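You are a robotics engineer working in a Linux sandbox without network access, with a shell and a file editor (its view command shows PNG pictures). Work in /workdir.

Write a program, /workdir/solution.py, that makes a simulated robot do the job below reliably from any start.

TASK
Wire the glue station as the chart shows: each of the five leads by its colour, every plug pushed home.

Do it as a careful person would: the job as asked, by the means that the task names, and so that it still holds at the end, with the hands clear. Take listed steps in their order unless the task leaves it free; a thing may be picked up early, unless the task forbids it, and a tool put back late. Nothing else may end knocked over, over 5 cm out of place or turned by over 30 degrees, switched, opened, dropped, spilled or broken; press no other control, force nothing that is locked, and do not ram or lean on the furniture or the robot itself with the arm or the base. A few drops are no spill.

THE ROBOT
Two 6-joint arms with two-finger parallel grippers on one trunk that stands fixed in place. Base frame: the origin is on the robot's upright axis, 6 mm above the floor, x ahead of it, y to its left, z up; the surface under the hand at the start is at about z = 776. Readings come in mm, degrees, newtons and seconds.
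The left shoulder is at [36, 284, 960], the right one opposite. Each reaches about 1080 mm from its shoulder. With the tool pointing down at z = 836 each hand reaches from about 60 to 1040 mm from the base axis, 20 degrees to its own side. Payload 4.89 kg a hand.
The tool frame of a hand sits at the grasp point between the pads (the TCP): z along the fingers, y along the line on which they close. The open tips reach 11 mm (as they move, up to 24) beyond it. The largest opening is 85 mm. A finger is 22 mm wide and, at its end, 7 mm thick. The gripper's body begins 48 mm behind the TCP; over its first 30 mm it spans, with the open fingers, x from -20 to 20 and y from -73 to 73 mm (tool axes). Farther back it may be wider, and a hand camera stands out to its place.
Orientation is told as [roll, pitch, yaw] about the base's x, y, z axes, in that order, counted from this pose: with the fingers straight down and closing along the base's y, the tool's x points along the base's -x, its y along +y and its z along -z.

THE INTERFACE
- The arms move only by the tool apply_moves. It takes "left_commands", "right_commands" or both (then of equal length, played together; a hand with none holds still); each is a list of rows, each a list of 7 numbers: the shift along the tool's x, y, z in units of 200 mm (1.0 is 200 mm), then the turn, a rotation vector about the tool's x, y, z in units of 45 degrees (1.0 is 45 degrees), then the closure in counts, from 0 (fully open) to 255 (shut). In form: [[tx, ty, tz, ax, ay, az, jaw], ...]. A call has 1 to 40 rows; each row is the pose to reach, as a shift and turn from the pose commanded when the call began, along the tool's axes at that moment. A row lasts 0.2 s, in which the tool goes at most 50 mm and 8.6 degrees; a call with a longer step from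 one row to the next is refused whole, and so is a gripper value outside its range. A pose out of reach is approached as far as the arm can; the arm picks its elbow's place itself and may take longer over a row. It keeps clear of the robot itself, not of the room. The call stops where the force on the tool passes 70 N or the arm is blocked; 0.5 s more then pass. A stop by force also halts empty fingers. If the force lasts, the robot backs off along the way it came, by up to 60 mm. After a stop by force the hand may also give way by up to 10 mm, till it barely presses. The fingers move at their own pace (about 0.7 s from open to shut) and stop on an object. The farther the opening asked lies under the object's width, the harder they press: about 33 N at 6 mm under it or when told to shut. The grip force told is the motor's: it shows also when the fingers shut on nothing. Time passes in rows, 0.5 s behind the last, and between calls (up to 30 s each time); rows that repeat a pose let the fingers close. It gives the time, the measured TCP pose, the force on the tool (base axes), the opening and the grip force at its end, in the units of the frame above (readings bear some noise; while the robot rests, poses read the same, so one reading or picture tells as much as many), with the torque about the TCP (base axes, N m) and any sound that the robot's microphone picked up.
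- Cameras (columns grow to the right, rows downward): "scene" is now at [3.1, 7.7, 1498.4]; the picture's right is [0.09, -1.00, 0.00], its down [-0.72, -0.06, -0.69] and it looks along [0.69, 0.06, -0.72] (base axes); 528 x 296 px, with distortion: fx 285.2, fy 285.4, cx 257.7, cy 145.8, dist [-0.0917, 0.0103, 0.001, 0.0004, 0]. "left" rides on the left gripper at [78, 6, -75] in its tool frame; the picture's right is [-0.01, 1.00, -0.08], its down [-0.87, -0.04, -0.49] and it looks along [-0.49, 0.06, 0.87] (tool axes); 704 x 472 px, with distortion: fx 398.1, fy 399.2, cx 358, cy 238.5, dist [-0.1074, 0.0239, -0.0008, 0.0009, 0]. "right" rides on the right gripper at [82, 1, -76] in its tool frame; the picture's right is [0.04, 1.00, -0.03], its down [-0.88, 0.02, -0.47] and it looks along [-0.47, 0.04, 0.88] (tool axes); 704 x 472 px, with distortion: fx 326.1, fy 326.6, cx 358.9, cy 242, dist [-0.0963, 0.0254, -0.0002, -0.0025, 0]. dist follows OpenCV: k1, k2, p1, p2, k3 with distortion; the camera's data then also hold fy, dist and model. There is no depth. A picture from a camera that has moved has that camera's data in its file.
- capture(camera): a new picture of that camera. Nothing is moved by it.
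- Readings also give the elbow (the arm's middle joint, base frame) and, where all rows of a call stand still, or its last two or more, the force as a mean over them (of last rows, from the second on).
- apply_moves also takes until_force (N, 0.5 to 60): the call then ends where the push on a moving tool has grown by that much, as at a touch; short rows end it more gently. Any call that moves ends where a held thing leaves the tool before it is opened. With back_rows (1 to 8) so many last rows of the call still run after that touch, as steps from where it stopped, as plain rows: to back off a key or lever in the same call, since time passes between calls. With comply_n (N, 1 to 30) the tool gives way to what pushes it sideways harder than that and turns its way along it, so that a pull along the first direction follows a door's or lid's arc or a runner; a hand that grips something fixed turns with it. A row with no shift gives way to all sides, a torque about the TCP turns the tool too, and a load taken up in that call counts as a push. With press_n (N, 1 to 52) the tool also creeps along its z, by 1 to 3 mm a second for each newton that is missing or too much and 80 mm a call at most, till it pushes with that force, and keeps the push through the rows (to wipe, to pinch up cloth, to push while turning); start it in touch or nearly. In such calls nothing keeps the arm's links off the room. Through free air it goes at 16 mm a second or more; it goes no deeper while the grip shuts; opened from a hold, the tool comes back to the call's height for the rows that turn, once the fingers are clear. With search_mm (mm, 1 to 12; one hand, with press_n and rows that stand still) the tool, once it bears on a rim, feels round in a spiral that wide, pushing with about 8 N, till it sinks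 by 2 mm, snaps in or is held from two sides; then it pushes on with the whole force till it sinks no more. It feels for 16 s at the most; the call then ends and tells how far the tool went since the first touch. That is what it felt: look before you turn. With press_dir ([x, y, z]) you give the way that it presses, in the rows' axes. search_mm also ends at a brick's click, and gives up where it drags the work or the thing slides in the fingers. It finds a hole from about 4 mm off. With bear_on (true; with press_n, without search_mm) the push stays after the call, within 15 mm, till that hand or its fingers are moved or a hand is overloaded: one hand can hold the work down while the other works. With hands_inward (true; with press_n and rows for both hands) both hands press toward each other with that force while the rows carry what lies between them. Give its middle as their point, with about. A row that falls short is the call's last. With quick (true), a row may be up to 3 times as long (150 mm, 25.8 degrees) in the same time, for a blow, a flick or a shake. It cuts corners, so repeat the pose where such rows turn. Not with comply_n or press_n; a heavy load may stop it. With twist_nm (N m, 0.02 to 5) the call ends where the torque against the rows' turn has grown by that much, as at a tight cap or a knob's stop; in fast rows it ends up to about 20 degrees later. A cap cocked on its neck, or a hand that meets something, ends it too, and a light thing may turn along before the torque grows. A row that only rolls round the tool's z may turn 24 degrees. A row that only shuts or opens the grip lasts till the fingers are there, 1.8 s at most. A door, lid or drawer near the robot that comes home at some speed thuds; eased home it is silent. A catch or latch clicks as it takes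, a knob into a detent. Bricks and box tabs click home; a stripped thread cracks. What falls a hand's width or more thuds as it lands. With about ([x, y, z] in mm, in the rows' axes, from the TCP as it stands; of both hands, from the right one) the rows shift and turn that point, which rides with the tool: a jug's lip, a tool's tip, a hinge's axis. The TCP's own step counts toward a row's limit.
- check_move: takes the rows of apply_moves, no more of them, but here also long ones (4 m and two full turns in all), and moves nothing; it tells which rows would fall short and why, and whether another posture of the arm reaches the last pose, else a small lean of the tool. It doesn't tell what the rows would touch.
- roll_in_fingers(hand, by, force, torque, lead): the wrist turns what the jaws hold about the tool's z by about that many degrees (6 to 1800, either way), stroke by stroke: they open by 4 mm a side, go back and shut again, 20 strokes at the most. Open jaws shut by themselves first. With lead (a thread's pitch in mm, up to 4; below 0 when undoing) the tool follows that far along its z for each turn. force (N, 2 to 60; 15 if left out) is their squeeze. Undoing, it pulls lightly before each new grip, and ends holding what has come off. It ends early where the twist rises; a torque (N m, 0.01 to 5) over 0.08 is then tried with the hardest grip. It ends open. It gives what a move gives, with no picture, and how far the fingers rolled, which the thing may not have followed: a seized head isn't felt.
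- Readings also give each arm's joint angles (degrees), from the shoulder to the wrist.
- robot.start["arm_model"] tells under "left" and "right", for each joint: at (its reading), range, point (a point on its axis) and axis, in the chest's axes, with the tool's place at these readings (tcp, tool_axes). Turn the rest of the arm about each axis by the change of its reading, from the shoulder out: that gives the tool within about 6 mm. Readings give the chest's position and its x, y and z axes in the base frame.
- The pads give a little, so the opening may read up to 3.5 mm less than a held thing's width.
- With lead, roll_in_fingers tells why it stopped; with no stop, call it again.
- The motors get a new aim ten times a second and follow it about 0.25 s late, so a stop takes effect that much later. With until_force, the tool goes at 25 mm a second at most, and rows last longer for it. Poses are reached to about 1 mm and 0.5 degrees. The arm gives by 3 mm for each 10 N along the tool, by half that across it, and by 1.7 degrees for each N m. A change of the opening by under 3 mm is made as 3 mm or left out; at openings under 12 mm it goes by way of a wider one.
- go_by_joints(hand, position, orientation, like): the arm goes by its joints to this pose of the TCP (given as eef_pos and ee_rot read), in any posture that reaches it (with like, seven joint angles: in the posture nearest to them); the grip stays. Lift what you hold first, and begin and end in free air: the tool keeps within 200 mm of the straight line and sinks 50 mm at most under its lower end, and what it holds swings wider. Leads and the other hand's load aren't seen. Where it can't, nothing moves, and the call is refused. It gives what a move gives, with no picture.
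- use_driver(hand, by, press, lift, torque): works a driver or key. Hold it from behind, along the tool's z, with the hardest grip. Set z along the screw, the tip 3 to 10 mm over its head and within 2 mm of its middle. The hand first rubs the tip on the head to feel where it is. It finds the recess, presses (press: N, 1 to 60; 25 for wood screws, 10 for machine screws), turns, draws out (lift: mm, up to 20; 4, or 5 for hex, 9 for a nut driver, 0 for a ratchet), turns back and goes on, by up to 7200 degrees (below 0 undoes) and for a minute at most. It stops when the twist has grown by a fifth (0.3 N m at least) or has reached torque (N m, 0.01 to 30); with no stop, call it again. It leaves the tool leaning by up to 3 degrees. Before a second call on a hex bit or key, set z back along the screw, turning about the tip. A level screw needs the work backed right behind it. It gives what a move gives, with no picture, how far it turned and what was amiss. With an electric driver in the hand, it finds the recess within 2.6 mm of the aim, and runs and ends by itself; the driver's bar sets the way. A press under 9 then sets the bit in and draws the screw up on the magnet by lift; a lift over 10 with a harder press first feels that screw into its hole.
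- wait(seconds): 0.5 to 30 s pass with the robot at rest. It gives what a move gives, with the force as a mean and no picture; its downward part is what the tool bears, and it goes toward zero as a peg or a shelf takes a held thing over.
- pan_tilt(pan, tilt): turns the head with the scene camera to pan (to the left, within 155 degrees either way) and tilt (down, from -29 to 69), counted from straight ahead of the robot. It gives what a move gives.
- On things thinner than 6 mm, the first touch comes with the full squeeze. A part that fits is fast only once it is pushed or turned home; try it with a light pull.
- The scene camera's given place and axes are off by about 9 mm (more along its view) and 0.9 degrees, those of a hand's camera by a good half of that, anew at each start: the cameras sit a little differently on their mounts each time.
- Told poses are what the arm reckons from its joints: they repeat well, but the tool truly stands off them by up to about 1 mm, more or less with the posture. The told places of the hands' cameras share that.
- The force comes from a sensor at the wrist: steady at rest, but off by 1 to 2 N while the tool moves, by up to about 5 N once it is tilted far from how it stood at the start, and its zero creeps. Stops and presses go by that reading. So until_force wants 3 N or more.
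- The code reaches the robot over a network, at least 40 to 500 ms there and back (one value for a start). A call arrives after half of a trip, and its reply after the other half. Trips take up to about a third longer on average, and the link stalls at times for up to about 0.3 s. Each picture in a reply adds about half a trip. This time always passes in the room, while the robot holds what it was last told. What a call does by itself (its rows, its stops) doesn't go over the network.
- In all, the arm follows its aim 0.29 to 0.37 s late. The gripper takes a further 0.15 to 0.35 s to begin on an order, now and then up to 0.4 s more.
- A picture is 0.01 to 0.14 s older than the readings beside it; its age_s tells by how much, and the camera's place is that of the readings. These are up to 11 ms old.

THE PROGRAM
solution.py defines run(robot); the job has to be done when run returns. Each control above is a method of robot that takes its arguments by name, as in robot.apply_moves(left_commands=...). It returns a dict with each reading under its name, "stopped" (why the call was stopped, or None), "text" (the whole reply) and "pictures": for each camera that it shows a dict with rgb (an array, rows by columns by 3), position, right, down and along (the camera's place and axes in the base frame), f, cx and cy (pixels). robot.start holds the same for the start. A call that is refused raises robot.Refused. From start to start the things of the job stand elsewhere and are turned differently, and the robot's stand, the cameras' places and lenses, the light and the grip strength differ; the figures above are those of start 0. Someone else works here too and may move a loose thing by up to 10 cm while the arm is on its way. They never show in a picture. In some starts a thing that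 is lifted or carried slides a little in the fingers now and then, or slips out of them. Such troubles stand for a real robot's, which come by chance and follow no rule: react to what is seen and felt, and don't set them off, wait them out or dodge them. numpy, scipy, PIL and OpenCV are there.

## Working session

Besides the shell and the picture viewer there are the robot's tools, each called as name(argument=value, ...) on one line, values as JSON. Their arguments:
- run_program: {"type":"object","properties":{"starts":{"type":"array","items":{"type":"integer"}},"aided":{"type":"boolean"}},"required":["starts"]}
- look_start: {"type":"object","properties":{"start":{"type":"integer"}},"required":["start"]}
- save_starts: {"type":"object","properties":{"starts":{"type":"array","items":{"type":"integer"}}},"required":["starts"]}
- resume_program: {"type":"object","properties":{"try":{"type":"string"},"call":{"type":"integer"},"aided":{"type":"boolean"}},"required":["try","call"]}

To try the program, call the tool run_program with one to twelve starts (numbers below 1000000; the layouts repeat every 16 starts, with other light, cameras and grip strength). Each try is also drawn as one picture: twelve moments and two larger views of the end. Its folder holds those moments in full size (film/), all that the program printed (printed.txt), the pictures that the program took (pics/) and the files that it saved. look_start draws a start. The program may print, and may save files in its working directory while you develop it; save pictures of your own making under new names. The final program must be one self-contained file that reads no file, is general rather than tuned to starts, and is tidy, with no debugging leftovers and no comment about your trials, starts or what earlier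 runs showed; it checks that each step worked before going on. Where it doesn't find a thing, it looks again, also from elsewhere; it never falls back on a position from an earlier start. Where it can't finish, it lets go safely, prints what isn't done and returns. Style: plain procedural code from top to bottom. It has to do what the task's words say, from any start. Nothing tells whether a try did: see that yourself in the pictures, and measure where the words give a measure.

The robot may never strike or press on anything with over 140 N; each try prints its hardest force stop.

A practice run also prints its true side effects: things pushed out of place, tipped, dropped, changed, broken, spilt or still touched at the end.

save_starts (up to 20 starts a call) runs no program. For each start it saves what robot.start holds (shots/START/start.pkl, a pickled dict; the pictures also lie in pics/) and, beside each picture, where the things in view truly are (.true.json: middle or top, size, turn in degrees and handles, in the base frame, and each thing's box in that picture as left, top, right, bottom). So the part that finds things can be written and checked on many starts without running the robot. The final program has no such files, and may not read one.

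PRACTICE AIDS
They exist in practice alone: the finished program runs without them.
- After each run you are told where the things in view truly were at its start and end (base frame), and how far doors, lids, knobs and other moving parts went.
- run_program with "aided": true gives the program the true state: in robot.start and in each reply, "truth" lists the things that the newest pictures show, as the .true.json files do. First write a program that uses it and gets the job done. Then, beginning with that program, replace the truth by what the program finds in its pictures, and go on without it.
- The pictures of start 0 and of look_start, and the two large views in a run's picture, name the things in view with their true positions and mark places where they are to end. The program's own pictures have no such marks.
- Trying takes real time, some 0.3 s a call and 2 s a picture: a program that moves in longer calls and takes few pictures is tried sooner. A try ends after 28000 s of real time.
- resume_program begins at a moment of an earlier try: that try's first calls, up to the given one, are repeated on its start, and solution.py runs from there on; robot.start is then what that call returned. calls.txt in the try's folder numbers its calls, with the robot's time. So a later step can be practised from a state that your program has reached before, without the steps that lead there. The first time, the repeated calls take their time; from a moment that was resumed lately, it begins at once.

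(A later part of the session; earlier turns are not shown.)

run_program(starts=[33,34,36,40,42,44,45,35,32,41,43,47])

```text
start 33: the program crashed; ended at 43 s after 33 calls; force stops 0; side effects: none; picture: runs/021_start33/film.png
truly, at the start (base frame, mm): black lead middle [617.0, 129.0, 700.0]; black plug middle [654.0, -13.0, 704.0], turned 147.0 degrees; black plug middle [670.0, 3.0, 704.0], turned 140.0 degrees; yellow lead middle [793.0, -161.0, 700.0]; yellow plug middle [762.0, -25.0, 704.0], turned -140.0 degrees; yellow plug middle [774.0, -13.0, 704.0], turned 162.0 degrees; red lead middle [619.0, 249.0, 701.0]; red plug middle [715.0, 145.0, 704.0], turned -166.0 degrees; red plug middle [736.0, 139.0, 704.0], turned -50.0 degrees; blue lead middle [628.0, -244.0, 702.0]; blue plug middle [662.0, -121.0, 704.0], turned -20.0 degrees; blue plug middle [705.0, -94.0, 704.0], turned -3.0 degrees; green lead middle [714.0, -344.0, 700.0]; green plug middle [611.0, -269.0, 704.0], turned 0.0 degrees; green plug middle [652.0, -227.0, 704.0], turned -173.0 degrees
truly, at the end (base frame, mm): black lead middle [617.0, 129.0, 700.0]; black plug middle [654.0, -13.0, 704.0], turned 147.0 degrees; black plug middle [670.0, 3.0, 704.0], turned 140.0 degrees; yellow lead middle [793.0, -161.0, 700.0]; yellow plug middle [762.0, -25.0, 704.0], turned -140.0 degrees; yellow plug middle [774.0, -13.0, 704.0], turned 162.0 degrees; red lead middle [619.0, 249.0, 701.0]; red plug middle [715.0, 145.0, 704.0], turned -166.0 degrees; red plug middle [736.0, 139.0, 704.0], turned -50.0 degrees; blue lead middle [628.0, -244.0, 702.0]; blue plug middle [662.0, -121.0, 704.0], turned -20.0 degrees; blue plug middle [705.0, -94.0, 704.0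], turned -3.0 degrees; green lead middle [714.0, -344.0, 700.0]; green plug middle [611.0, -269.0, 704.0], turned 0.0 degrees; green plug middle [652.0, -227.0, 704.0], turned -173.0 degrees; plain plastic bottle middle [1006.0, 444.0, 804.0], turned 153.0 degrees
Traceback (most recent call last):
  File "solution.py", line 1519, in run
    _run0(robot)
    ~~~~~^^^^^^^
  File "solution.py", line 1468, in run
    if survey(job):
       ~~~~~~^^^^^
  File "solution.py", line 1331, in survey
    if not any(survey_side(job, hand, back) for back in (0, 30, 60)) or not feel_table(job, hand):
                                                                            ~~~~~~~~~~^^^^^^^^^^^
  File "solution.py", line 1512, in g
    r = f(*a, **k); dbg(name, _short([x for x in a[1:] if name=='measure_lie' or not isinstance(x,dict)]), '->', _short(r)); return r
  File "solution.py", line 814, in feel_table
    top = overview(job, hand)
  File "solution.py", line 803, in overview
    for place in [beside] * room_for(job, hand, beside, WIDE) + [pose]:
                 ~~~~~~~~~^~~~~~~~~~~~~~~~~~~~~~~~~~~~~~~~~~~
TypeError: can't multiply sequence by non-int of type 'numpy.bool'

start 34: the program crashed; ended at 37 s after 33 calls; force stops 0; side effects: none; picture: runs/021_start34/film.png
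truly, at the start (base frame, mm): black lead middle [580.0, 206.0, 706.0]; black plug middle [547.0, 70.0, 710.0], turned -133.0 degrees; black plug middle [659.0, 66.0, 710.0], turned -34.0 degrees; yellow lead middle [748.0, -393.0, 707.0]; yellow plug middle [727.0, -258.0, 710.0], turned 50.0 degrees; yellow plug middle [762.0, -241.0, 710.0], turned 26.0 degrees; red lead middle [723.0, 15.0, 706.0]; red plug middle [704.0, -139.0, 710.0], turned 165.0 degrees; red plug middle [769.0, -137.0, 710.0], turned -63.0 degrees; blue lead middle [692.0, -299.0, 706.0]; blue plug middle [639.0, -149.0, 710.0], turned -97.0 degrees; blue plug middle [676.0, -140.0, 710.0], turned -68.0 degrees; green lead middle [482.0, -480.0, 706.0]; green plug middle [470.0, -334.0, 710.0], turned -45.0 degrees; green plug middle [554.0, -345.0, 710.0], turned 168.0 degrees
truly, at the end (base frame, mm): black lead middle [580.0, 206.0, 706.0]; black plug middle [547.0, 70.0, 710.0], turned -133.0 degrees; black plug middle [659.0, 66.0, 710.0], turned -34.0 degrees; yellow lead middle [748.0, -393.0, 707.0]; yellow plug middle [727.0, -258.0, 710.0], turned 50.0 degrees; yellow plug middle [762.0, -241.0, 710.0], turned 26.0 degrees; red lead middle [723.0, 15.0, 706.0]; red plug middle [704.0, -139.0, 710.0], turned 165.0 degrees; red plug middle [769.0, -137.0, 710.0], turned -63.0 degrees; blue lead middle [692.0, -299.0, 706.0]; blue plug middle [639.0, -149.0, 710.0], turned -97.0 degrees; blue plug middle [676.0, -140.0, 710.0], turned -68.0 degrees; green lead middle [482.0, -480.0, 706.0]; green plug middle [470.0, -334.0, 710.0], turned -45.0 degrees; green plug middle [554.0, -345.0, 710.0], turned 168.0 degrees; wiring chart middle [1010.0, -140.0, 861.0], turned -102.0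 degrees
Traceback (most recent call last):
  File "solution.py", line 1519, in run
    _run0(robot)
    ~~~~~^^^^^^^
  File "solution.py", line 1468, in run
    if survey(job):
       ~~~~~~^^^^^
  File "solution.py", line 1331, in survey
    if not any(survey_side(job, hand, back) for back in (0, 30, 60)) or not feel_table(job, hand):
                                                                            ~~~~~~~~~~^^^^^^^^^^^
  File "solution.py", line 1512, in g
    r = f(*a, **k); dbg(name, _short([x for x in a[1:] if name=='measure_lie' or not isinstance(x,dict)]), '->', _short(r)); return r
  File "solution.py", line 814, in feel_table
    top = overview(job, hand)
  File "solution.py", line 803, in overview
    for place in [beside] * room_for(job, hand, beside, WIDE) + [pose]:
                 ~~~~~~~~~^~~~~~~~~~~~~~~~~~~~~~~~~~~~~~~~~~~
TypeError: can't multiply sequence by non-int of type 'numpy.bool'

start 36: the program crashed; ended at 41 s after 37 calls; force stops 0; side effects: none; picture: runs/021_start36/film.png
truly, at the start (base frame, mm): black lead middle [541.0, 352.0, 793.0]; black plug middle [592.0, 187.0, 799.0], turned -123.0 degrees; black plug middle [605.0, 246.0, 799.0], turned 164.0 degrees; yellow lead middle [827.0, -53.0, 795.0]; yellow plug middle [822.0, 83.0, 799.0], turned -146.0 degrees; yellow plug middle [858.0, 106.0, 799.0], turned 41.0 degrees; red lead middle [682.0, 346.0, 795.0]; red plug middle [755.0, 167.0, 799.0], turned 164.0 degrees; red plug middle [793.0, 237.0, 799.0], turned -84.0 degrees; blue lead middle [697.0, -180.0, 796.0]; blue plug middle [687.0, -5.0, 799.0], turned -2.0 degrees; blue plug middle [730.0, -8.0, 799.0], turned -1.0 degrees; green lead middle [646.0, -167.0, 797.0];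 green plug middle [540.0, -49.0, 799.0], turned -158.0 degrees; green plug middle [578.0, -20.0, 799.0], turned 50.0 degrees
truly, at the end (base frame, mm): black lead middle [541.0, 352.0, 793.0]; black plug middle [592.0, 187.0, 799.0], turned -123.0 degrees; black plug middle [605.0, 246.0, 799.0], turned 164.0 degrees; yellow lead middle [827.0, -53.0, 795.0]; yellow plug middle [822.0, 83.0, 799.0], turned -146.0 degrees; yellow plug middle [858.0, 106.0, 799.0], turned 41.0 degrees; red lead middle [682.0, 346.0, 795.0]; red plug middle [755.0, 167.0, 799.0], turned 164.0 degrees; red plug middle [793.0, 237.0, 799.0], turned -84.0 degrees; blue lead middle [697.0, -180.0, 796.0]; blue plug middle [687.0, -5.0, 799.0], turned -2.0 degrees; blue plug middle [730.0, -8.0, 799.0], turned -1.0 degrees; green lead middle [646.0, -167.0, 797.0]; green plug middle [540.0, -49.0, 799.0], turned -158.0 degrees; green plug middle [578.0, -20.0, 799.0], turned 50.0 degrees; wiring chart middle [1124.0, 168.0, 954.0], turned -91.0 degrees
Traceback (most recent call last):
  File "solution.py", line 1519, in run
    _run0(robot)
    ~~~~~^^^^^^^
  File "solution.py", line 1468, in run
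    if survey(job):
       ~~~~~~^^^^^
  File "solution.py", line 1331, in survey
    if not any(survey_side(job, hand, back) for back in (0, 30, 60)) or not feel_table(job, hand):
                                                                            ~~~~~~~~~~^^^^^^^^^^^
  File "solution.py", line 1512, in g
    r = f(*a, **k); dbg(name, _short([x for x in a[1:] if name=='measure_lie' or not isinstance(x,dict)]), '->', _short(r)); return r
  File "solution.py", line 814, in feel_table
    top = overview(job, hand)
  File "solution.py", line 803, in overview
    for place in [beside] * room_for(job, hand, beside, WIDE) + [pose]:
                 ~~~~~~~~~^~~~~~~~~~~~~~~~~~~~~~~~~~~~~~~~~~~
TypeError: can't multiply sequence by non-int of type 'numpy.bool'

start 40: the program crashed; ended at 49 s after 33 calls; force stops 0; side effects: none; picture: runs/021_start40/film.png
truly, at the start (base frame, mm): black lead middle [595.0, 122.0, 795.0]; black plug middle [573.0, -42.0, 799.0], turned -140.0 degrees; black plug middle [663.0, -35.0, 799.0], turned -126.0 degrees; yellow lead middle [801.0, -308.0, 826.0]; yellow plug middle [725.0, -170.0, 799.0], turned 32.0 degrees; yellow plug middle [763.0, -150.0, 799.0], turned 51.0 degrees; red lead middle [740.0, 143.0, 795.0]; red plug middle [715.0, -39.0, 799.0], turned -145.0 degrees; red plug middle [774.0, -16.0, 799.0], turned 143.0 degrees; blue lead middle [680.0, -276.0, 795.0]; blue plug middle [618.0, -108.0, 799.0], turned -60.0 degrees; blue plug middle [659.0, -98.0, 799.0], turned -27.0 degrees; green lead middle [562.0, -293.0, 795.0]; green plug middle [530.0, -135.0, 799.0], turned 46.0 degrees; green plug middle [571.0, -129.0, 799.0], turned -174.0 degrees; bench cleaner bottle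 middle [1043.0, -531.0, 913.0], turned -170.0 degrees
truly, at the end (base frame, mm): black lead middle [595.0, 122.0, 795.0]; black plug middle [573.0, -42.0, 799.0], turned -140.0 degrees; black plug middle [663.0, -35.0, 799.0], turned -126.0 degrees; yellow lead middle [801.0, -308.0, 826.0]; yellow plug middle [725.0, -170.0, 799.0], turned 32.0 degrees; yellow plug middle [763.0, -150.0, 799.0], turned 51.0 degrees; red lead middle [740.0, 143.0, 795.0]; red plug middle [715.0, -39.0, 799.0], turned -145.0 degrees; red plug middle [774.0, -16.0, 799.0], turned 143.0 degrees; blue lead middle [680.0, -276.0, 795.0]; blue plug middle [618.0, -108.0, 799.0], turned -60.0 degrees; blue plug middle [659.0, -98.0, 799.0], turned -27.0 degrees; green lead middle [562.0, -293.0, 795.0]; green plug middle [530.0, -135.0, 799.0], turned 46.0 degrees; green plug middle [571.0, -129.0, 799.0], turned -174.0 degrees; wiring chart middle [1070.0, 110.0, 970.0], turned -86.0 degrees
Traceback (most recent call last):
  File "solution.py", line 1519, in run
    _run0(robot)
    ~~~~~^^^^^^^
  File "solution.py", line 1468, in run
    if survey(job):
       ~~~~~~^^^^^
  File "solution.py", line 1331, in survey
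    if not any(survey_side(job, hand, back) for back in (0, 30, 60)) or not feel_table(job, hand):
                                                                            ~~~~~~~~~~^^^^^^^^^^^
  File "solution.py", line 1512, in g
    r = f(*a, **k); dbg(name, _short([x for x in a[1:] if name=='measure_lie' or not isinstance(x,dict)]), '->', _short(r)); return r
  File "solution.py", line 814, in feel_table
    top = overview(job, hand)
  File "solution.py", line 803, in overview
    for place in [beside] * room_for(job, hand, beside, WIDE) + [pose]:
                 ~~~~~~~~~^~~~~~~~~~~~~~~~~~~~~~~~~~~~~~~~~~~
TypeError: can't multiply sequence by non-int of type 'numpy.bool'

start 42: the program crashed; ended at 39 s after 33 calls; force stops 0; side effects: none; picture: runs/021_start42/film.png
truly, at the start (base frame, mm): black lead middle [669.0, 26.0, 699.0]; black plug middle [615.0, -125.0, 702.0], turned 70.0 degrees; black plug middle [682.0, -98.0, 702.0], turned -163.0 degrees; yellow lead middle [850.0, -238.0, 699.0]; yellow plug middle [763.0, -112.0, 702.0], turned 69.0 degrees; yellow plug middle [870.0, -108.0, 702.0], turned -135.0 degrees; red lead middle [811.0, 97.0, 699.0]; red plug middle [838.0, -64.0, 702.0], turned 60.0 degrees; red plug middle [873.0, -27.0, 702.0], turned -17.0 degrees; blue lead middle [750.0, -305.0, 699.0]; blue plug middle [719.0, -155.0, 702.0], turned -136.0 degrees; blue plug middle [757.0, -152.0, 702.0], turned -26.0 degrees; green lead middle [598.0, -506.0, 699.0]; green plug middle [626.0, -374.0, 702.0], turned -55.0 degrees; green plug middle [675.0, -389.0, 702.0], turned -169.0 degrees
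truly, at the end (base frame, mm): black lead middle [669.0, 26.0, 699.0]; black plug middle [615.0, -125.0, 702.0], turned 70.0 degrees; black plug middle [682.0, -98.0, 702.0], turned -163.0 degrees; yellow lead middle [850.0, -238.0, 699.0]; yellow plug middle [763.0, -112.0, 702.0], turned 69.0 degrees; yellow plug middle [870.0, -108.0, 702.0], turned -135.0 degrees; red lead middle [811.0, 97.0, 699.0]; red plug middle [838.0, -64.0, 702.0], turned 60.0 degrees; red plug middle [873.0, -27.0, 702.0], turned -17.0 degrees; blue lead middle [750.0, -305.0, 699.0]; blue plug middle [719.0, -155.0, 702.0], turned -136.0 degrees; blue plug middle [757.0, -152.0, 702.0], turned -26.0 degrees; green lead middle [598.0, -506.0, 699.0]; green plug middle [626.0, -374.0, 702.0], turned -55.0 degrees; green plug middle [675.0, -389.0, 702.0], turned -169.0 degrees; wiring chart middle [1128.0, -49.0, 849.0], turned -95.0 degrees
Traceback (most recent call last):
  File "solution.py", line 1519, in run
    _run0(robot)
    ~~~~~^^^^^^^
  File "solution.py", line 1468, in run
    if survey(job):
       ~~~~~~^^^^^
  File "solution.py", line 1331, in survey
    if not any(survey_side(job, hand, back) for back in (0, 30, 60)) or not feel_table(job, hand):
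                                                                            ~~~~~~~~~~^^^^^^^^^^^
  File "solution.py", line 1512, in g
    r = f(*a, **k); dbg(name, _short([x for x in a[1:] if name=='measure_lie' or not isinstance(x,dict)]), '->', _short(r)); return r
  File "solution.py", line 814, in feel_table
    top = overview(job, hand)
  File "solution.py", line 803, in overview
    for place in [beside] * room_for(job, hand, beside, WIDE) + [pose]:
                 ~~~~~~~~~^~~~~~~~~~~~~~~~~~~~~~~~~~~~~~~~~~~
TypeError: can't multiply sequence by non-int of type 'numpy.bool'

start 44: the program crashed; ended at 42 s after 33 calls; force stops 0; side effects: none; picture: runs/021_start44/film.png
truly, at the start (base frame, mm): black lead middle [678.0, 225.0, 768.0]; black plug middle [577.0, 93.0, 767.0], turned 162.0 degrees; black plug middle [620.0, 108.0, 767.0], turned -66.0 degrees; yellow lead middle [729.0, -260.0, 763.0]; yellow plug middle [789.0, -94.0, 767.0], turned 122.0 degrees; yellow plug middle [831.0, -175.0, 767.0], turned -160.0 degrees; red lead middle [717.0, 295.0, 766.0]; red plug middle [773.0, 134.0, 767.0], turned -43.0 degrees; red plug middle [809.0, 155.0, 767.0], turned 25.0 degrees; blue lead middle [663.0, -138.0, 764.0]; blue plug middle [715.0, 23.0, 767.0], turned -26.0 degrees; blue plug middle [752.0, 6.0, 767.0], turned -24.0 degrees; green lead middle [589.0, -243.0, 765.0]; green plug middle [582.0, -66.0, 767.0], turned 6.0 degrees; green plug middle [588.0, -117.0, 767.0], turned 5.0 degrees
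truly, at the end (base frame, mm): black lead middle [678.0, 225.0, 768.0]; black plug middle [577.0, 93.0, 767.0], turned 162.0 degrees; black plug middle [620.0, 108.0, 767.0], turned -66.0 degrees; yellow lead middle [729.0, -260.0, 763.0]; yellow plug middle [789.0, -94.0, 767.0], turned 122.0 degrees; yellow plug middle [831.0, -175.0, 767.0], turned -160.0 degrees; red lead middle [717.0, 295.0, 766.0]; red plug middle [773.0, 134.0, 767.0], turned -43.0 degrees; red plug middle [809.0, 155.0, 767.0], turned 25.0 degrees; blue lead middle [663.0, -138.0, 764.0]; blue plug middle [715.0, 23.0, 767.0], turned -26.0 degrees; blue plug middle [752.0, 6.0, 767.0], turned -24.0 degrees; green lead middle [589.0, -243.0, 765.0]; green plug middle [582.0, -66.0, 767.0], turned 6.0 degrees; green plug middle [588.0, -117.0, 767.0], turned 5.0 degrees; wiring chart middle [1084.0, 121.0, 943.0], turned -89.0 degrees
Traceback (most recent call last):
  File "solution.py", line 1519, in run
    _run0(robot)
    ~~~~~^^^^^^^
  File "solution.py", line 1468, in run
    if survey(job):
       ~~~~~~^^^^^
  File "solution.py", line 1331, in survey
    if not any(survey_side(job, hand, back) for back in (0, 30, 60)) or not feel_table(job, hand):
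                                                                            ~~~~~~~~~~^^^^^^^^^^^
  File "solution.py", line 1512, in g
    r = f(*a, **k); dbg(name, _short([x for x in a[1:] if name=='measure_lie' or not isinstance(x,dict)]), '->', _short(r)); return r
  File "solution.py", line 814, in feel_table
    top = overview(job, hand)
  File "solution.py", line 803, in overview
    for place in [beside] * room_for(job, hand, beside, WIDE) + [pose]:
                 ~~~~~~~~~^~~~~~~~~~~~~~~~~~~~~~~~~~~~~~~~~~~
TypeError: can't multiply sequence by non-int of type 'numpy.bool'

start 45: the program crashed; ended at 39 s after 33 calls; force stops 0; side effects: none; picture: runs/021_start45/film.png
truly, at the start (base frame, mm): black lead middle [599.0, 281.0, 769.0]; black plug middle [584.0, 120.0, 773.0], turned -65.0 degrees; black plug middle [714.0, 142.0, 773.0], turned -173.0 degrees; yellow lead middle [807.0, -272.0, 770.0]; yellow plug middle [714.0, -192.0, 773.0], turned -95.0 degrees; yellow plug middle [752.0, -107.0, 773.0], turned -138.0 degrees; red lead middle [784.0, 310.0, 769.0]; red plug middle [796.0, 156.0, 773.0], turned 160.0 degrees; red plug middle [816.0, 149.0, 773.0], turned -44.0 degrees; blue lead middle [649.0, -186.0, 770.0]; blue plug middle [620.0, -15.0, 773.0], turned -176.0 degrees; blue plug middle [662.0, -14.0, 773.0], turned -89.0 degrees; green lead middle [598.0, -314.0, 769.0]; green plug middle [587.0, -152.0, 773.0], turned 98.0 degrees; green plug middle [642.0, -157.0, 773.0], turned 65.0 degrees
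truly, at the end (base frame, mm): black lead middle [599.0, 281.0, 769.0]; black plug middle [584.0, 120.0, 773.0], turned -65.0 degrees; black plug middle [714.0, 142.0, 773.0], turned -173.0 degrees; yellow lead middle [807.0, -272.0, 770.0]; yellow plug middle [714.0, -192.0, 773.0], turned -95.0 degrees; yellow plug middle [752.0, -107.0, 773.0], turned -138.0 degrees; red lead middle [784.0, 310.0, 769.0]; red plug middle [796.0, 156.0, 773.0], turned 160.0 degrees; red plug middle [816.0, 149.0, 773.0], turned -44.0 degrees; blue lead middle [649.0, -186.0, 770.0]; blue plug middle [620.0, -15.0, 773.0], turned -176.0 degrees; blue plug middle [662.0, -14.0, 773.0], turned -89.0 degrees; green lead middle [598.0, -314.0, 769.0]; green plug middle [587.0, -152.0, 773.0], turned 98.0 degrees; green plug middle [642.0, -157.0, 773.0], turned 65.0 degrees; bench cleaner bottle middle [1033.0, 539.0, 883.0], turned -175.0 degrees
Traceback (most recent call last):
  File "solution.py", line 1519, in run
    _run0(robot)
    ~~~~~^^^^^^^
  File "solution.py", line 1468, in run
    if survey(job):
       ~~~~~~^^^^^
  File "solution.py", line 1331, in survey
    if not any(survey_side(job, hand, back) for back in (0, 30, 60)) or not feel_table(job, hand):
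                                                                            ~~~~~~~~~~^^^^^^^^^^^
  File "solution.py", line 1512, in g
    r = f(*a, **k); dbg(name, _short([x for x in a[1:] if name=='measure_lie' or not isinstance(x,dict)]), '->', _short(r)); return r
  File "solution.py", line 814, in feel_table
    top = overview(job, hand)
  File "solution.py", line 803, in overview
    for place in [beside] * room_for(job, hand, beside, WIDE) + [pose]:
                 ~~~~~~~~~^~~~~~~~~~~~~~~~~~~~~~~~~~~~~~~~~~~
TypeError: can't multiply sequence by non-int of type 'numpy.bool'

start 35: the program crashed; ended at 44 s after 33 calls; force stops 0; side effects: none; picture: runs/021_start35/film.png
truly, at the start (base frame, mm): black lead middle [637.0, 68.0, 768.0]; black plug middle [633.0, -99.0, 770.0], turned -112.0 degrees; black plug middle [682.0, -38.0, 770.0], turned 66.0 degrees; yellow lead middle [722.0, -419.0, 768.0]; yellow plug middle [697.0, -227.0, 770.0], turned -91.0 degrees; yellow plug middle [777.0, -317.0, 770.0], turned -142.0 degrees; red lead middle [788.0, 189.0, 767.0]; red plug middle [807.0, 8.0, 770.0], turned 21.0 degrees; red plug middle [827.0, 43.0, 770.0], turned -23.0 degrees; blue lead middle [727.0, -289.0, 767.0]; blue plug middle [777.0, -151.0, 770.0], turned -161.0 degrees; blue plug middle [819.0, -147.0, 770.0], turned 6.0 degrees; green lead middle [501.0, -412.0, 750.0]; green plug middle [558.0, -281.0, 770.0], turned -61.0 degrees; green plug middle [626.0, -299.0, 770.0], turned -54.0 degrees
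truly, at the end (base frame, mm): black lead middle [637.0, 68.0, 768.0]; black plug middle [633.0, -99.0, 770.0], turned -112.0 degrees; black plug middle [682.0, -38.0, 770.0], turned 66.0 degrees; yellow lead middle [722.0, -419.0, 768.0]; yellow plug middle [697.0, -227.0, 770.0], turned -91.0 degrees; yellow plug middle [777.0, -317.0, 770.0], turned -142.0 degrees; red lead middle [788.0, 189.0, 767.0]; red plug middle [807.0, 8.0, 770.0], turned 21.0 degrees; red plug middle [827.0, 43.0, 770.0], turned -23.0 degrees; blue lead middle [727.0, -289.0, 767.0]; blue plug middle [777.0, -151.0, 770.0], turned -161.0 degrees; blue plug middle [819.0, -147.0, 770.0], turned 6.0 degrees; green lead middle [501.0, -412.0, 750.0]; green plug middle [558.0, -281.0, 770.0], turned -61.0 degrees; green plug middle [626.0, -299.0, 770.0], turned -54.0 degrees; bench cleaner bottle trigger middle [1094.0, 268.0, 951.0], turned to -0.0 degrees (shut 0.0, open 20.0)
truly, parts that move: bench cleaner bottle trigger turns from 0 (shut) to 20 (open) degrees: -0 at the start, -0 to -0 on the way, -0 at the end
Traceback (most recent call last):
  File "solution.py", line 1519, in run
    _run0(robot)
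    ~~~~~^^^^^^^
  File "solution.py", line 1468, in run
    if survey(job):
       ~~~~~~^^^^^
  File "solution.py", line 1331, in survey
    if not any(survey_side(job, hand, back) for back in (0, 30, 60)) or not feel_table(job, hand):
                                                                            ~~~~~~~~~~^^^^^^^^^^^
  File "solution.py", line 1512, in g
    r = f(*a, **k); dbg(name, _short([x for x in a[1:] if name=='measure_lie' or not isinstance(x,dict)]), '->', _short(r)); return r
  File "solution.py", line 814, in feel_table
    top = overview(job, hand)
  File "solution.py", line 803, in overview
    for place in [beside] * room_for(job, hand, beside, WIDE) + [pose]:
                 ~~~~~~~~~^~~~~~~~~~~~~~~~~~~~~~~~~~~~~~~~~~~
TypeError: can't multiply sequence by non-int of type 'numpy.bool'

start 32: the program crashed; ended at 46 s after 33 calls; force stops 0; side effects: none; picture: runs/021_start32/film.png
truly, at the start (base frame, mm): black lead middle [600.0, 359.0, 779.0]; black plug middle [629.0, 215.0, 782.0], turned -17.0 degrees; black plug middle [692.0, 215.0, 782.0], turned 124.0 degrees; yellow lead middle [779.0, -284.0, 779.0]; yellow plug middle [750.0, -138.0, 782.0], turned 44.0 degrees; yellow plug middle [787.0, -118.0, 782.0], turned 26.0 degrees; red lead middle [604.0, 164.0, 779.0]; red plug middle [638.0, -10.0, 782.0], turned 3.0 degrees; red plug middle [700.0, 27.0, 782.0], turned -13.0 degrees; blue lead middle [613.0, -286.0, 779.0]; blue plug middle [613.0, -106.0, 782.0], turned -165.0 degrees; blue plug middle [644.0, -133.0, 782.0], turned -63.0 degrees; green lead middle [522.0, -126.0, 779.0]; green plug middle [497.0, 34.0, 782.0], turned 123.0 degrees; green plug middle [535.0, 31.0, 782.0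], turned -17.0 degrees
truly, at the end (base frame, mm): black lead middle [600.0, 359.0, 779.0]; black plug middle [629.0, 215.0, 782.0], turned -17.0 degrees; black plug middle [692.0, 215.0, 782.0], turned 124.0 degrees; yellow lead middle [779.0, -284.0, 779.0]; yellow plug middle [750.0, -138.0, 782.0], turned 44.0 degrees; yellow plug middle [787.0, -118.0, 782.0], turned 26.0 degrees; red lead middle [604.0, 164.0, 779.0]; red plug middle [638.0, -10.0, 782.0], turned 3.0 degrees; red plug middle [700.0, 27.0, 782.0], turned -13.0 degrees; blue lead middle [613.0, -286.0, 779.0]; blue plug middle [613.0, -106.0, 782.0], turned -165.0 degrees; blue plug middle [644.0, -133.0, 782.0], turned -63.0 degrees; green lead middle [522.0, -126.0, 779.0]; green plug middle [497.0, 34.0, 782.0], turned 123.0 degrees; green plug middle [535.0, 31.0, 782.0], turned -17.0 degrees; wiring chart middle [1084.0, 107.0, 942.0], turned -94.0 degrees
Traceback (most recent call last):
  File "solution.py", line 1519, in run
    _run0(robot)
    ~~~~~^^^^^^^
  File "solution.py", line 1468, in run
    if survey(job):
       ~~~~~~^^^^^
  File "solution.py", line 1331, in survey
    if not any(survey_side(job, hand, back) for back in (0, 30, 60)) or not feel_table(job, hand):
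                                                                            ~~~~~~~~~~^^^^^^^^^^^
  File "solution.py", line 1512, in g
    r = f(*a, **k); dbg(name, _short([x for x in a[1:] if name=='measure_lie' or not isinstance(x,dict)]), '->', _short(r)); return r
  File "solution.py", line 814, in feel_table
    top = overview(job, hand)
  File "solution.py", line 803, in overview
    for place in [beside] * room_for(job, hand, beside, WIDE) + [pose]:
                 ~~~~~~~~~^~~~~~~~~~~~~~~~~~~~~~~~~~~~~~~~~~~
TypeError: can't multiply sequence by non-int of type 'numpy.bool'

start 41: the program crashed; ended at 35 s after 33 calls; force stops 0; side effects: none; picture: runs/021_start41/film.png
truly, at the start (base frame, mm): black lead middle [481.0, 283.0, 760.0]; black plug middle [476.0, 152.0, 764.0], turned -121.0 degrees; black plug middle [543.0, 141.0, 764.0], turned -119.0 degrees; yellow lead middle [755.0, -85.0, 760.0]; yellow plug middle [681.0, 10.0, 764.0], turned -103.0 degrees; yellow plug middle [739.0, 90.0, 764.0], turned 44.0 degrees; red lead middle [757.0, 296.0, 760.0]; red plug middle [667.0, 193.0, 764.0], turned -77.0 degrees; red plug middle [736.0, 128.0, 764.0], turned 121.0 degrees; blue lead middle [656.0, -204.0, 761.0]; blue plug middle [587.0, -48.0, 764.0], turned -154.0 degrees; blue plug middle [628.0, -35.0, 764.0], turned -166.0 degrees; green lead middle [601.0, -204.0, 761.0]; green plug middle [501.0, -70.0, 764.0], turned 105.0 degrees; green plug middle [541.0, -66.0, 764.0], turned 20.0 degrees
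truly, at the end (base frame, mm): black lead middle [481.0, 283.0, 760.0]; black plug middle [476.0, 152.0, 764.0], turned -121.0 degrees; black plug middle [543.0, 141.0, 764.0], turned -119.0 degrees; yellow lead middle [755.0, -85.0, 760.0]; yellow plug middle [681.0, 10.0, 764.0], turned -103.0 degrees; yellow plug middle [739.0, 90.0, 764.0], turned 44.0 degrees; red lead middle [757.0, 296.0, 760.0]; red plug middle [667.0, 193.0, 764.0], turned -77.0 degrees; red plug middle [736.0, 128.0, 764.0], turned 121.0 degrees; blue lead middle [656.0, -204.0, 761.0]; blue plug middle [587.0, -48.0, 764.0], turned -154.0 degrees; blue plug middle [628.0, -35.0, 764.0], turned -166.0 degrees; green lead middle [601.0, -204.0, 761.0]; green plug middle [501.0, -70.0, 764.0], turned 105.0 degrees; green plug middle [541.0, -66.0, 764.0], turned 20.0 degrees; wiring chart middle [1005.0, 276.0, 925.0], turned -90.0 degrees
Traceback (most recent call last):
  File "solution.py", line 1519, in run
    _run0(robot)
    ~~~~~^^^^^^^
  File "solution.py", line 1468, in run
    if survey(job):
       ~~~~~~^^^^^
  File "solution.py", line 1331, in survey
    if not any(survey_side(job, hand, back) for back in (0, 30, 60)) or not feel_table(job, hand):
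                                                                            ~~~~~~~~~~^^^^^^^^^^^
  File "solution.py", line 1512, in g
    r = f(*a, **k); dbg(name, _short([x for x in a[1:] if name=='measure_lie' or not isinstance(x,dict)]), '->', _short(r)); return r
  File "solution.py", line 814, in feel_table
    top = overview(job, hand)
  File "solution.py", line 803, in overview
    for place in [beside] * room_for(job, hand, beside, WIDE) + [pose]:
                 ~~~~~~~~~^~~~~~~~~~~~~~~~~~~~~~~~~~~~~~~~~~~
TypeError: can't multiply sequence by non-int of type 'numpy.bool'

start 43: the program crashed; ended at 42 s after 33 calls; force stops 0; side effects: none; picture: runs/021_start43/film.png
truly, at the start (base frame, mm): black lead middle [521.0, 323.0, 761.0]; black plug middle [569.0, 156.0, 763.0], turned -79.0 degrees; black plug middle [575.0, 251.0, 763.0], turned 114.0 degrees; yellow lead middle [752.0, -90.0, 761.0]; yellow plug middle [703.0, 33.0, 763.0], turned 172.0 degrees; yellow plug middle [762.0, 92.0, 763.0], turned -166.0 degrees; red lead middle [629.0, 428.0, 759.0]; red plug middle [637.0, 248.0, 763.0], turned 31.0 degrees; red plug middle [710.0, 285.0, 763.0], turned -130.0 degrees; blue lead middle [664.0, -86.0, 760.0]; blue plug middle [603.0, 72.0, 763.0], turned -31.0 degrees; blue plug middle [669.0, 86.0, 763.0], turned -11.0 degrees; green lead middle [619.0, -167.0, 759.0]; green plug middle [504.0, -54.0, 763.0], turned 49.0 degrees; green plug middle [537.0, -30.0, 763.0], turned -145.0 degrees; bench cleaner bottle trigger middle [869.0, 719.0, 941.0], turned to -0.0 degrees (shut 0.0, open 20.0)
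truly, at the end (base frame, mm): black lead middle [521.0, 323.0, 761.0]; black plug middle [569.0, 156.0, 763.0], turned -79.0 degrees; black plug middle [575.0, 251.0, 763.0], turned 114.0 degrees; yellow lead middle [752.0, -90.0, 761.0]; yellow plug middle [703.0, 33.0, 763.0], turned 172.0 degrees; yellow plug middle [762.0, 92.0, 763.0], turned -166.0 degrees; red lead middle [629.0, 428.0, 759.0]; red plug middle [637.0, 248.0, 763.0], turned 31.0 degrees; red plug middle [710.0, 285.0, 763.0], turned -130.0 degrees; blue lead middle [664.0, -86.0, 760.0]; blue plug middle [603.0, 72.0, 763.0], turned -31.0 degrees; blue plug middle [669.0, 86.0, 763.0], turned -11.0 degrees; green lead middle [619.0, -167.0, 759.0]; green plug middle [504.0, -54.0, 763.0], turned 49.0 degrees; green plug middle [537.0, -30.0, 763.0], turned -145.0 degrees; bench cleaner bottle trigger middle [869.0, 719.0, 941.0], turned to -0.0 degrees (shut 0.0, open 20.0)
truly, parts that move: bench cleaner bottle trigger turns from 0 (shut) to 20 (open) degrees: -0 at the start, -0 to -0 on the way, -0 at the end
Traceback (most recent call last):
  File "solution.py", line 1519, in run
    _run0(robot)
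    ~~~~~^^^^^^^
  File "solution.py", line 1468, in run
    if survey(job):
       ~~~~~~^^^^^
  File "solution.py", line 1331, in survey
    if not any(survey_side(job, hand, back) for back in (0, 30, 60)) or not feel_table(job, hand):
                                                                            ~~~~~~~~~~^^^^^^^^^^^
  File "solution.py", line 1512, in g
    r = f(*a, **k); dbg(name, _short([x for x in a[1:] if name=='measure_lie' or not isinstance(x,dict)]), '->', _short(r)); return r
  File "solution.py", line 814, in feel_table
    top = overview(job, hand)
  File "solution.py", line 803, in overview
    for place in [beside] * room_for(job, hand, beside, WIDE) + [pose]:
                 ~~~~~~~~~^~~~~~~~~~~~~~~~~~~~~~~~~~~~~~~~~~~
TypeError: can't multiply sequence by non-int of type 'numpy.bool'

start 47: the program crashed; ended at 38 s after 33 calls; force stops 0; side effects: none; picture: runs/021_start47/film.png
truly, at the start (base frame, mm): black lead middle [534.0, 187.0, 787.0]; black plug middle [636.0, 40.0, 791.0], turned 161.0 degrees; black plug middle [651.0, 96.0, 791.0], turned 34.0 degrees; yellow lead middle [673.0, -297.0, 787.0]; yellow plug middle [714.0, -147.0, 791.0], turned -157.0 degrees; yellow plug middle [758.0, -158.0, 791.0], turned 146.0 degrees; red lead middle [707.0, 217.0, 787.0]; red plug middle [713.0, 82.0, 791.0], turned -155.0 degrees; red plug middle [798.0, 54.0, 791.0], turned -31.0 degrees; blue lead middle [501.0, -304.0, 788.0]; blue plug middle [588.0, -147.0, 791.0], turned -33.0 degrees; blue plug middle [619.0, -177.0, 791.0], turned -52.0 degrees; green lead middle [405.0, -409.0, 774.0]; green plug middle [472.0, -259.0, 791.0], turned -41.0 degrees; green plug middle [509.0, -285.0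, 791.0], turned -32.0 degrees
truly, at the end (base frame, mm): black lead middle [534.0, 187.0, 787.0]; black plug middle [636.0, 40.0, 791.0], turned 161.0 degrees; black plug middle [651.0, 96.0, 791.0], turned 34.0 degrees; yellow lead middle [673.0, -297.0, 787.0]; yellow plug middle [714.0, -147.0, 791.0], turned -157.0 degrees; yellow plug middle [758.0, -158.0, 791.0], turned 146.0 degrees; red lead middle [707.0, 217.0, 787.0]; red plug middle [713.0, 82.0, 791.0], turned -155.0 degrees; red plug middle [798.0, 54.0, 791.0], turned -31.0 degrees; blue lead middle [501.0, -304.0, 788.0]; blue plug middle [588.0, -147.0, 791.0], turned -33.0 degrees; blue plug middle [619.0, -177.0, 791.0], turned -52.0 degrees; green lead middle [405.0, -409.0, 774.0]; green plug middle [472.0, -259.0, 791.0], turned -41.0 degrees; green plug middle [509.0, -285.0, 791.0], turned -32.0 degrees; wiring chart middle [1063.0, -3.0, 949.0], turned -92.0 degrees
Traceback (most recent call last):
  File "solution.py", line 1519, in run
    _run0(robot)
    ~~~~~^^^^^^^
  File "solution.py", line 1468, in run
    if survey(job):
       ~~~~~~^^^^^
  File "solution.py", line 1331, in survey
    if not any(survey_side(job, hand, back) for back in (0, 30, 60)) or not feel_table(job, hand):
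                                                                            ~~~~~~~~~~^^^^^^^^^^^
  File "solution.py", line 1512, in g
    r = f(*a, **k); dbg(name, _short([x for x in a[1:] if name=='measure_lie' or not isinstance(x,dict)]), '->', _short(r)); return r
  File "solution.py", line 814, in feel_table
    top = overview(job, hand)
  File "solution.py", line 803, in overview
    for place in [beside] * room_for(job, hand, beside, WIDE) + [pose]:
                 ~~~~~~~~~^~~~~~~~~~~~~~~~~~~~~~~~~~~~~~~~~~~
TypeError: can't multiply sequence by non-int of type 'numpy.bool'
```

```bash
cd /workdir && wc -l src/*.py && grep -n "room_for\|room_to_grip" src/*.py
```

```text
   57 src/a_head.py
   89 src/b_geom.py
   71 src/c_arm.py
   91 src/d_move.py
  154 src/e_sockets.py
  238 src/f_plugs.py
  127 src/g_survey.py
  181 src/h_grip.py
  300 src/i_work.py
   17 src/y_job.py
  152 src/z_run.py
 1477 total
src/c_arm.py:55:def room_for(job, hand, pose, opening):
src/g_survey.py:41:        if room_for(job, hand, shifted(pose, 12 * heading(job["yaw"])), WIDE):
src/g_survey.py:100:    pose = next((pose for pose in poses if room_for(job, hand, pose, WIDE)), job["aim"][hand])
src/g_survey.py:103:    for place in [beside] * room_for(job, hand, beside, WIDE) + [pose]:
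src/g_survey.py:120:        if room_for(job, hand, pose, 13):
src/h_grip.py:42:def room_to_grip(job, hand, pose, opening):
src/h_grip.py:51:    return room_for(job, hand, pose, opening) and room_for(job, hand, above, opening)
src/h_grip.py:113:        if room_to_grip(job, hand, grip["pose"], grip["opening"]):
src/h_grip.py:129:    return next((pose for pose in poses if room_to_grip(job, hand, pose, 30)), None)
src/h_grip.py:149:            if room_to_grip(job, hand, pose, 30):
src/h_grip.py:176:        if any(all(room_to_grip(job, taker, pinch_pose(middle, yaw + spring, WORK_TILT, 21), 21)
src/h_grip.py:177:                   for spring in (-25, 25)) for taker in takers) and room_to_grip(job, hand, pose, 30):
src/i_work.py:32:    pose = next((pose for pose in poses if room_for(job, hand, pose, WIDE)), None)
src/i_work.py:44:        for pose in (pose for pose in poses if room_for(job, hand, pose, WIDE)):
src/i_work.py:83:    high = next((pose for pose in highs if room_for(job, hand, pose, WIDE)), low)
src/i_work.py:88:        move(job, hand, [low] + [slack] * room_to_grip(job, hand, slack, WIDE), until_force=SNAG)
src/i_work.py:101:    spread = next((opening + more for more in (20, 13, 7) if room_to_grip(job, hand, pose, opening + more)), opening)
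src/i_work.py:138:    if grip["draw"] and room_to_grip(job, hand, drawn, 13):
src/i_work.py:276:    pose = next((pose for pose in poses if room_for(job, hand, pose, WIDE)), None)
```

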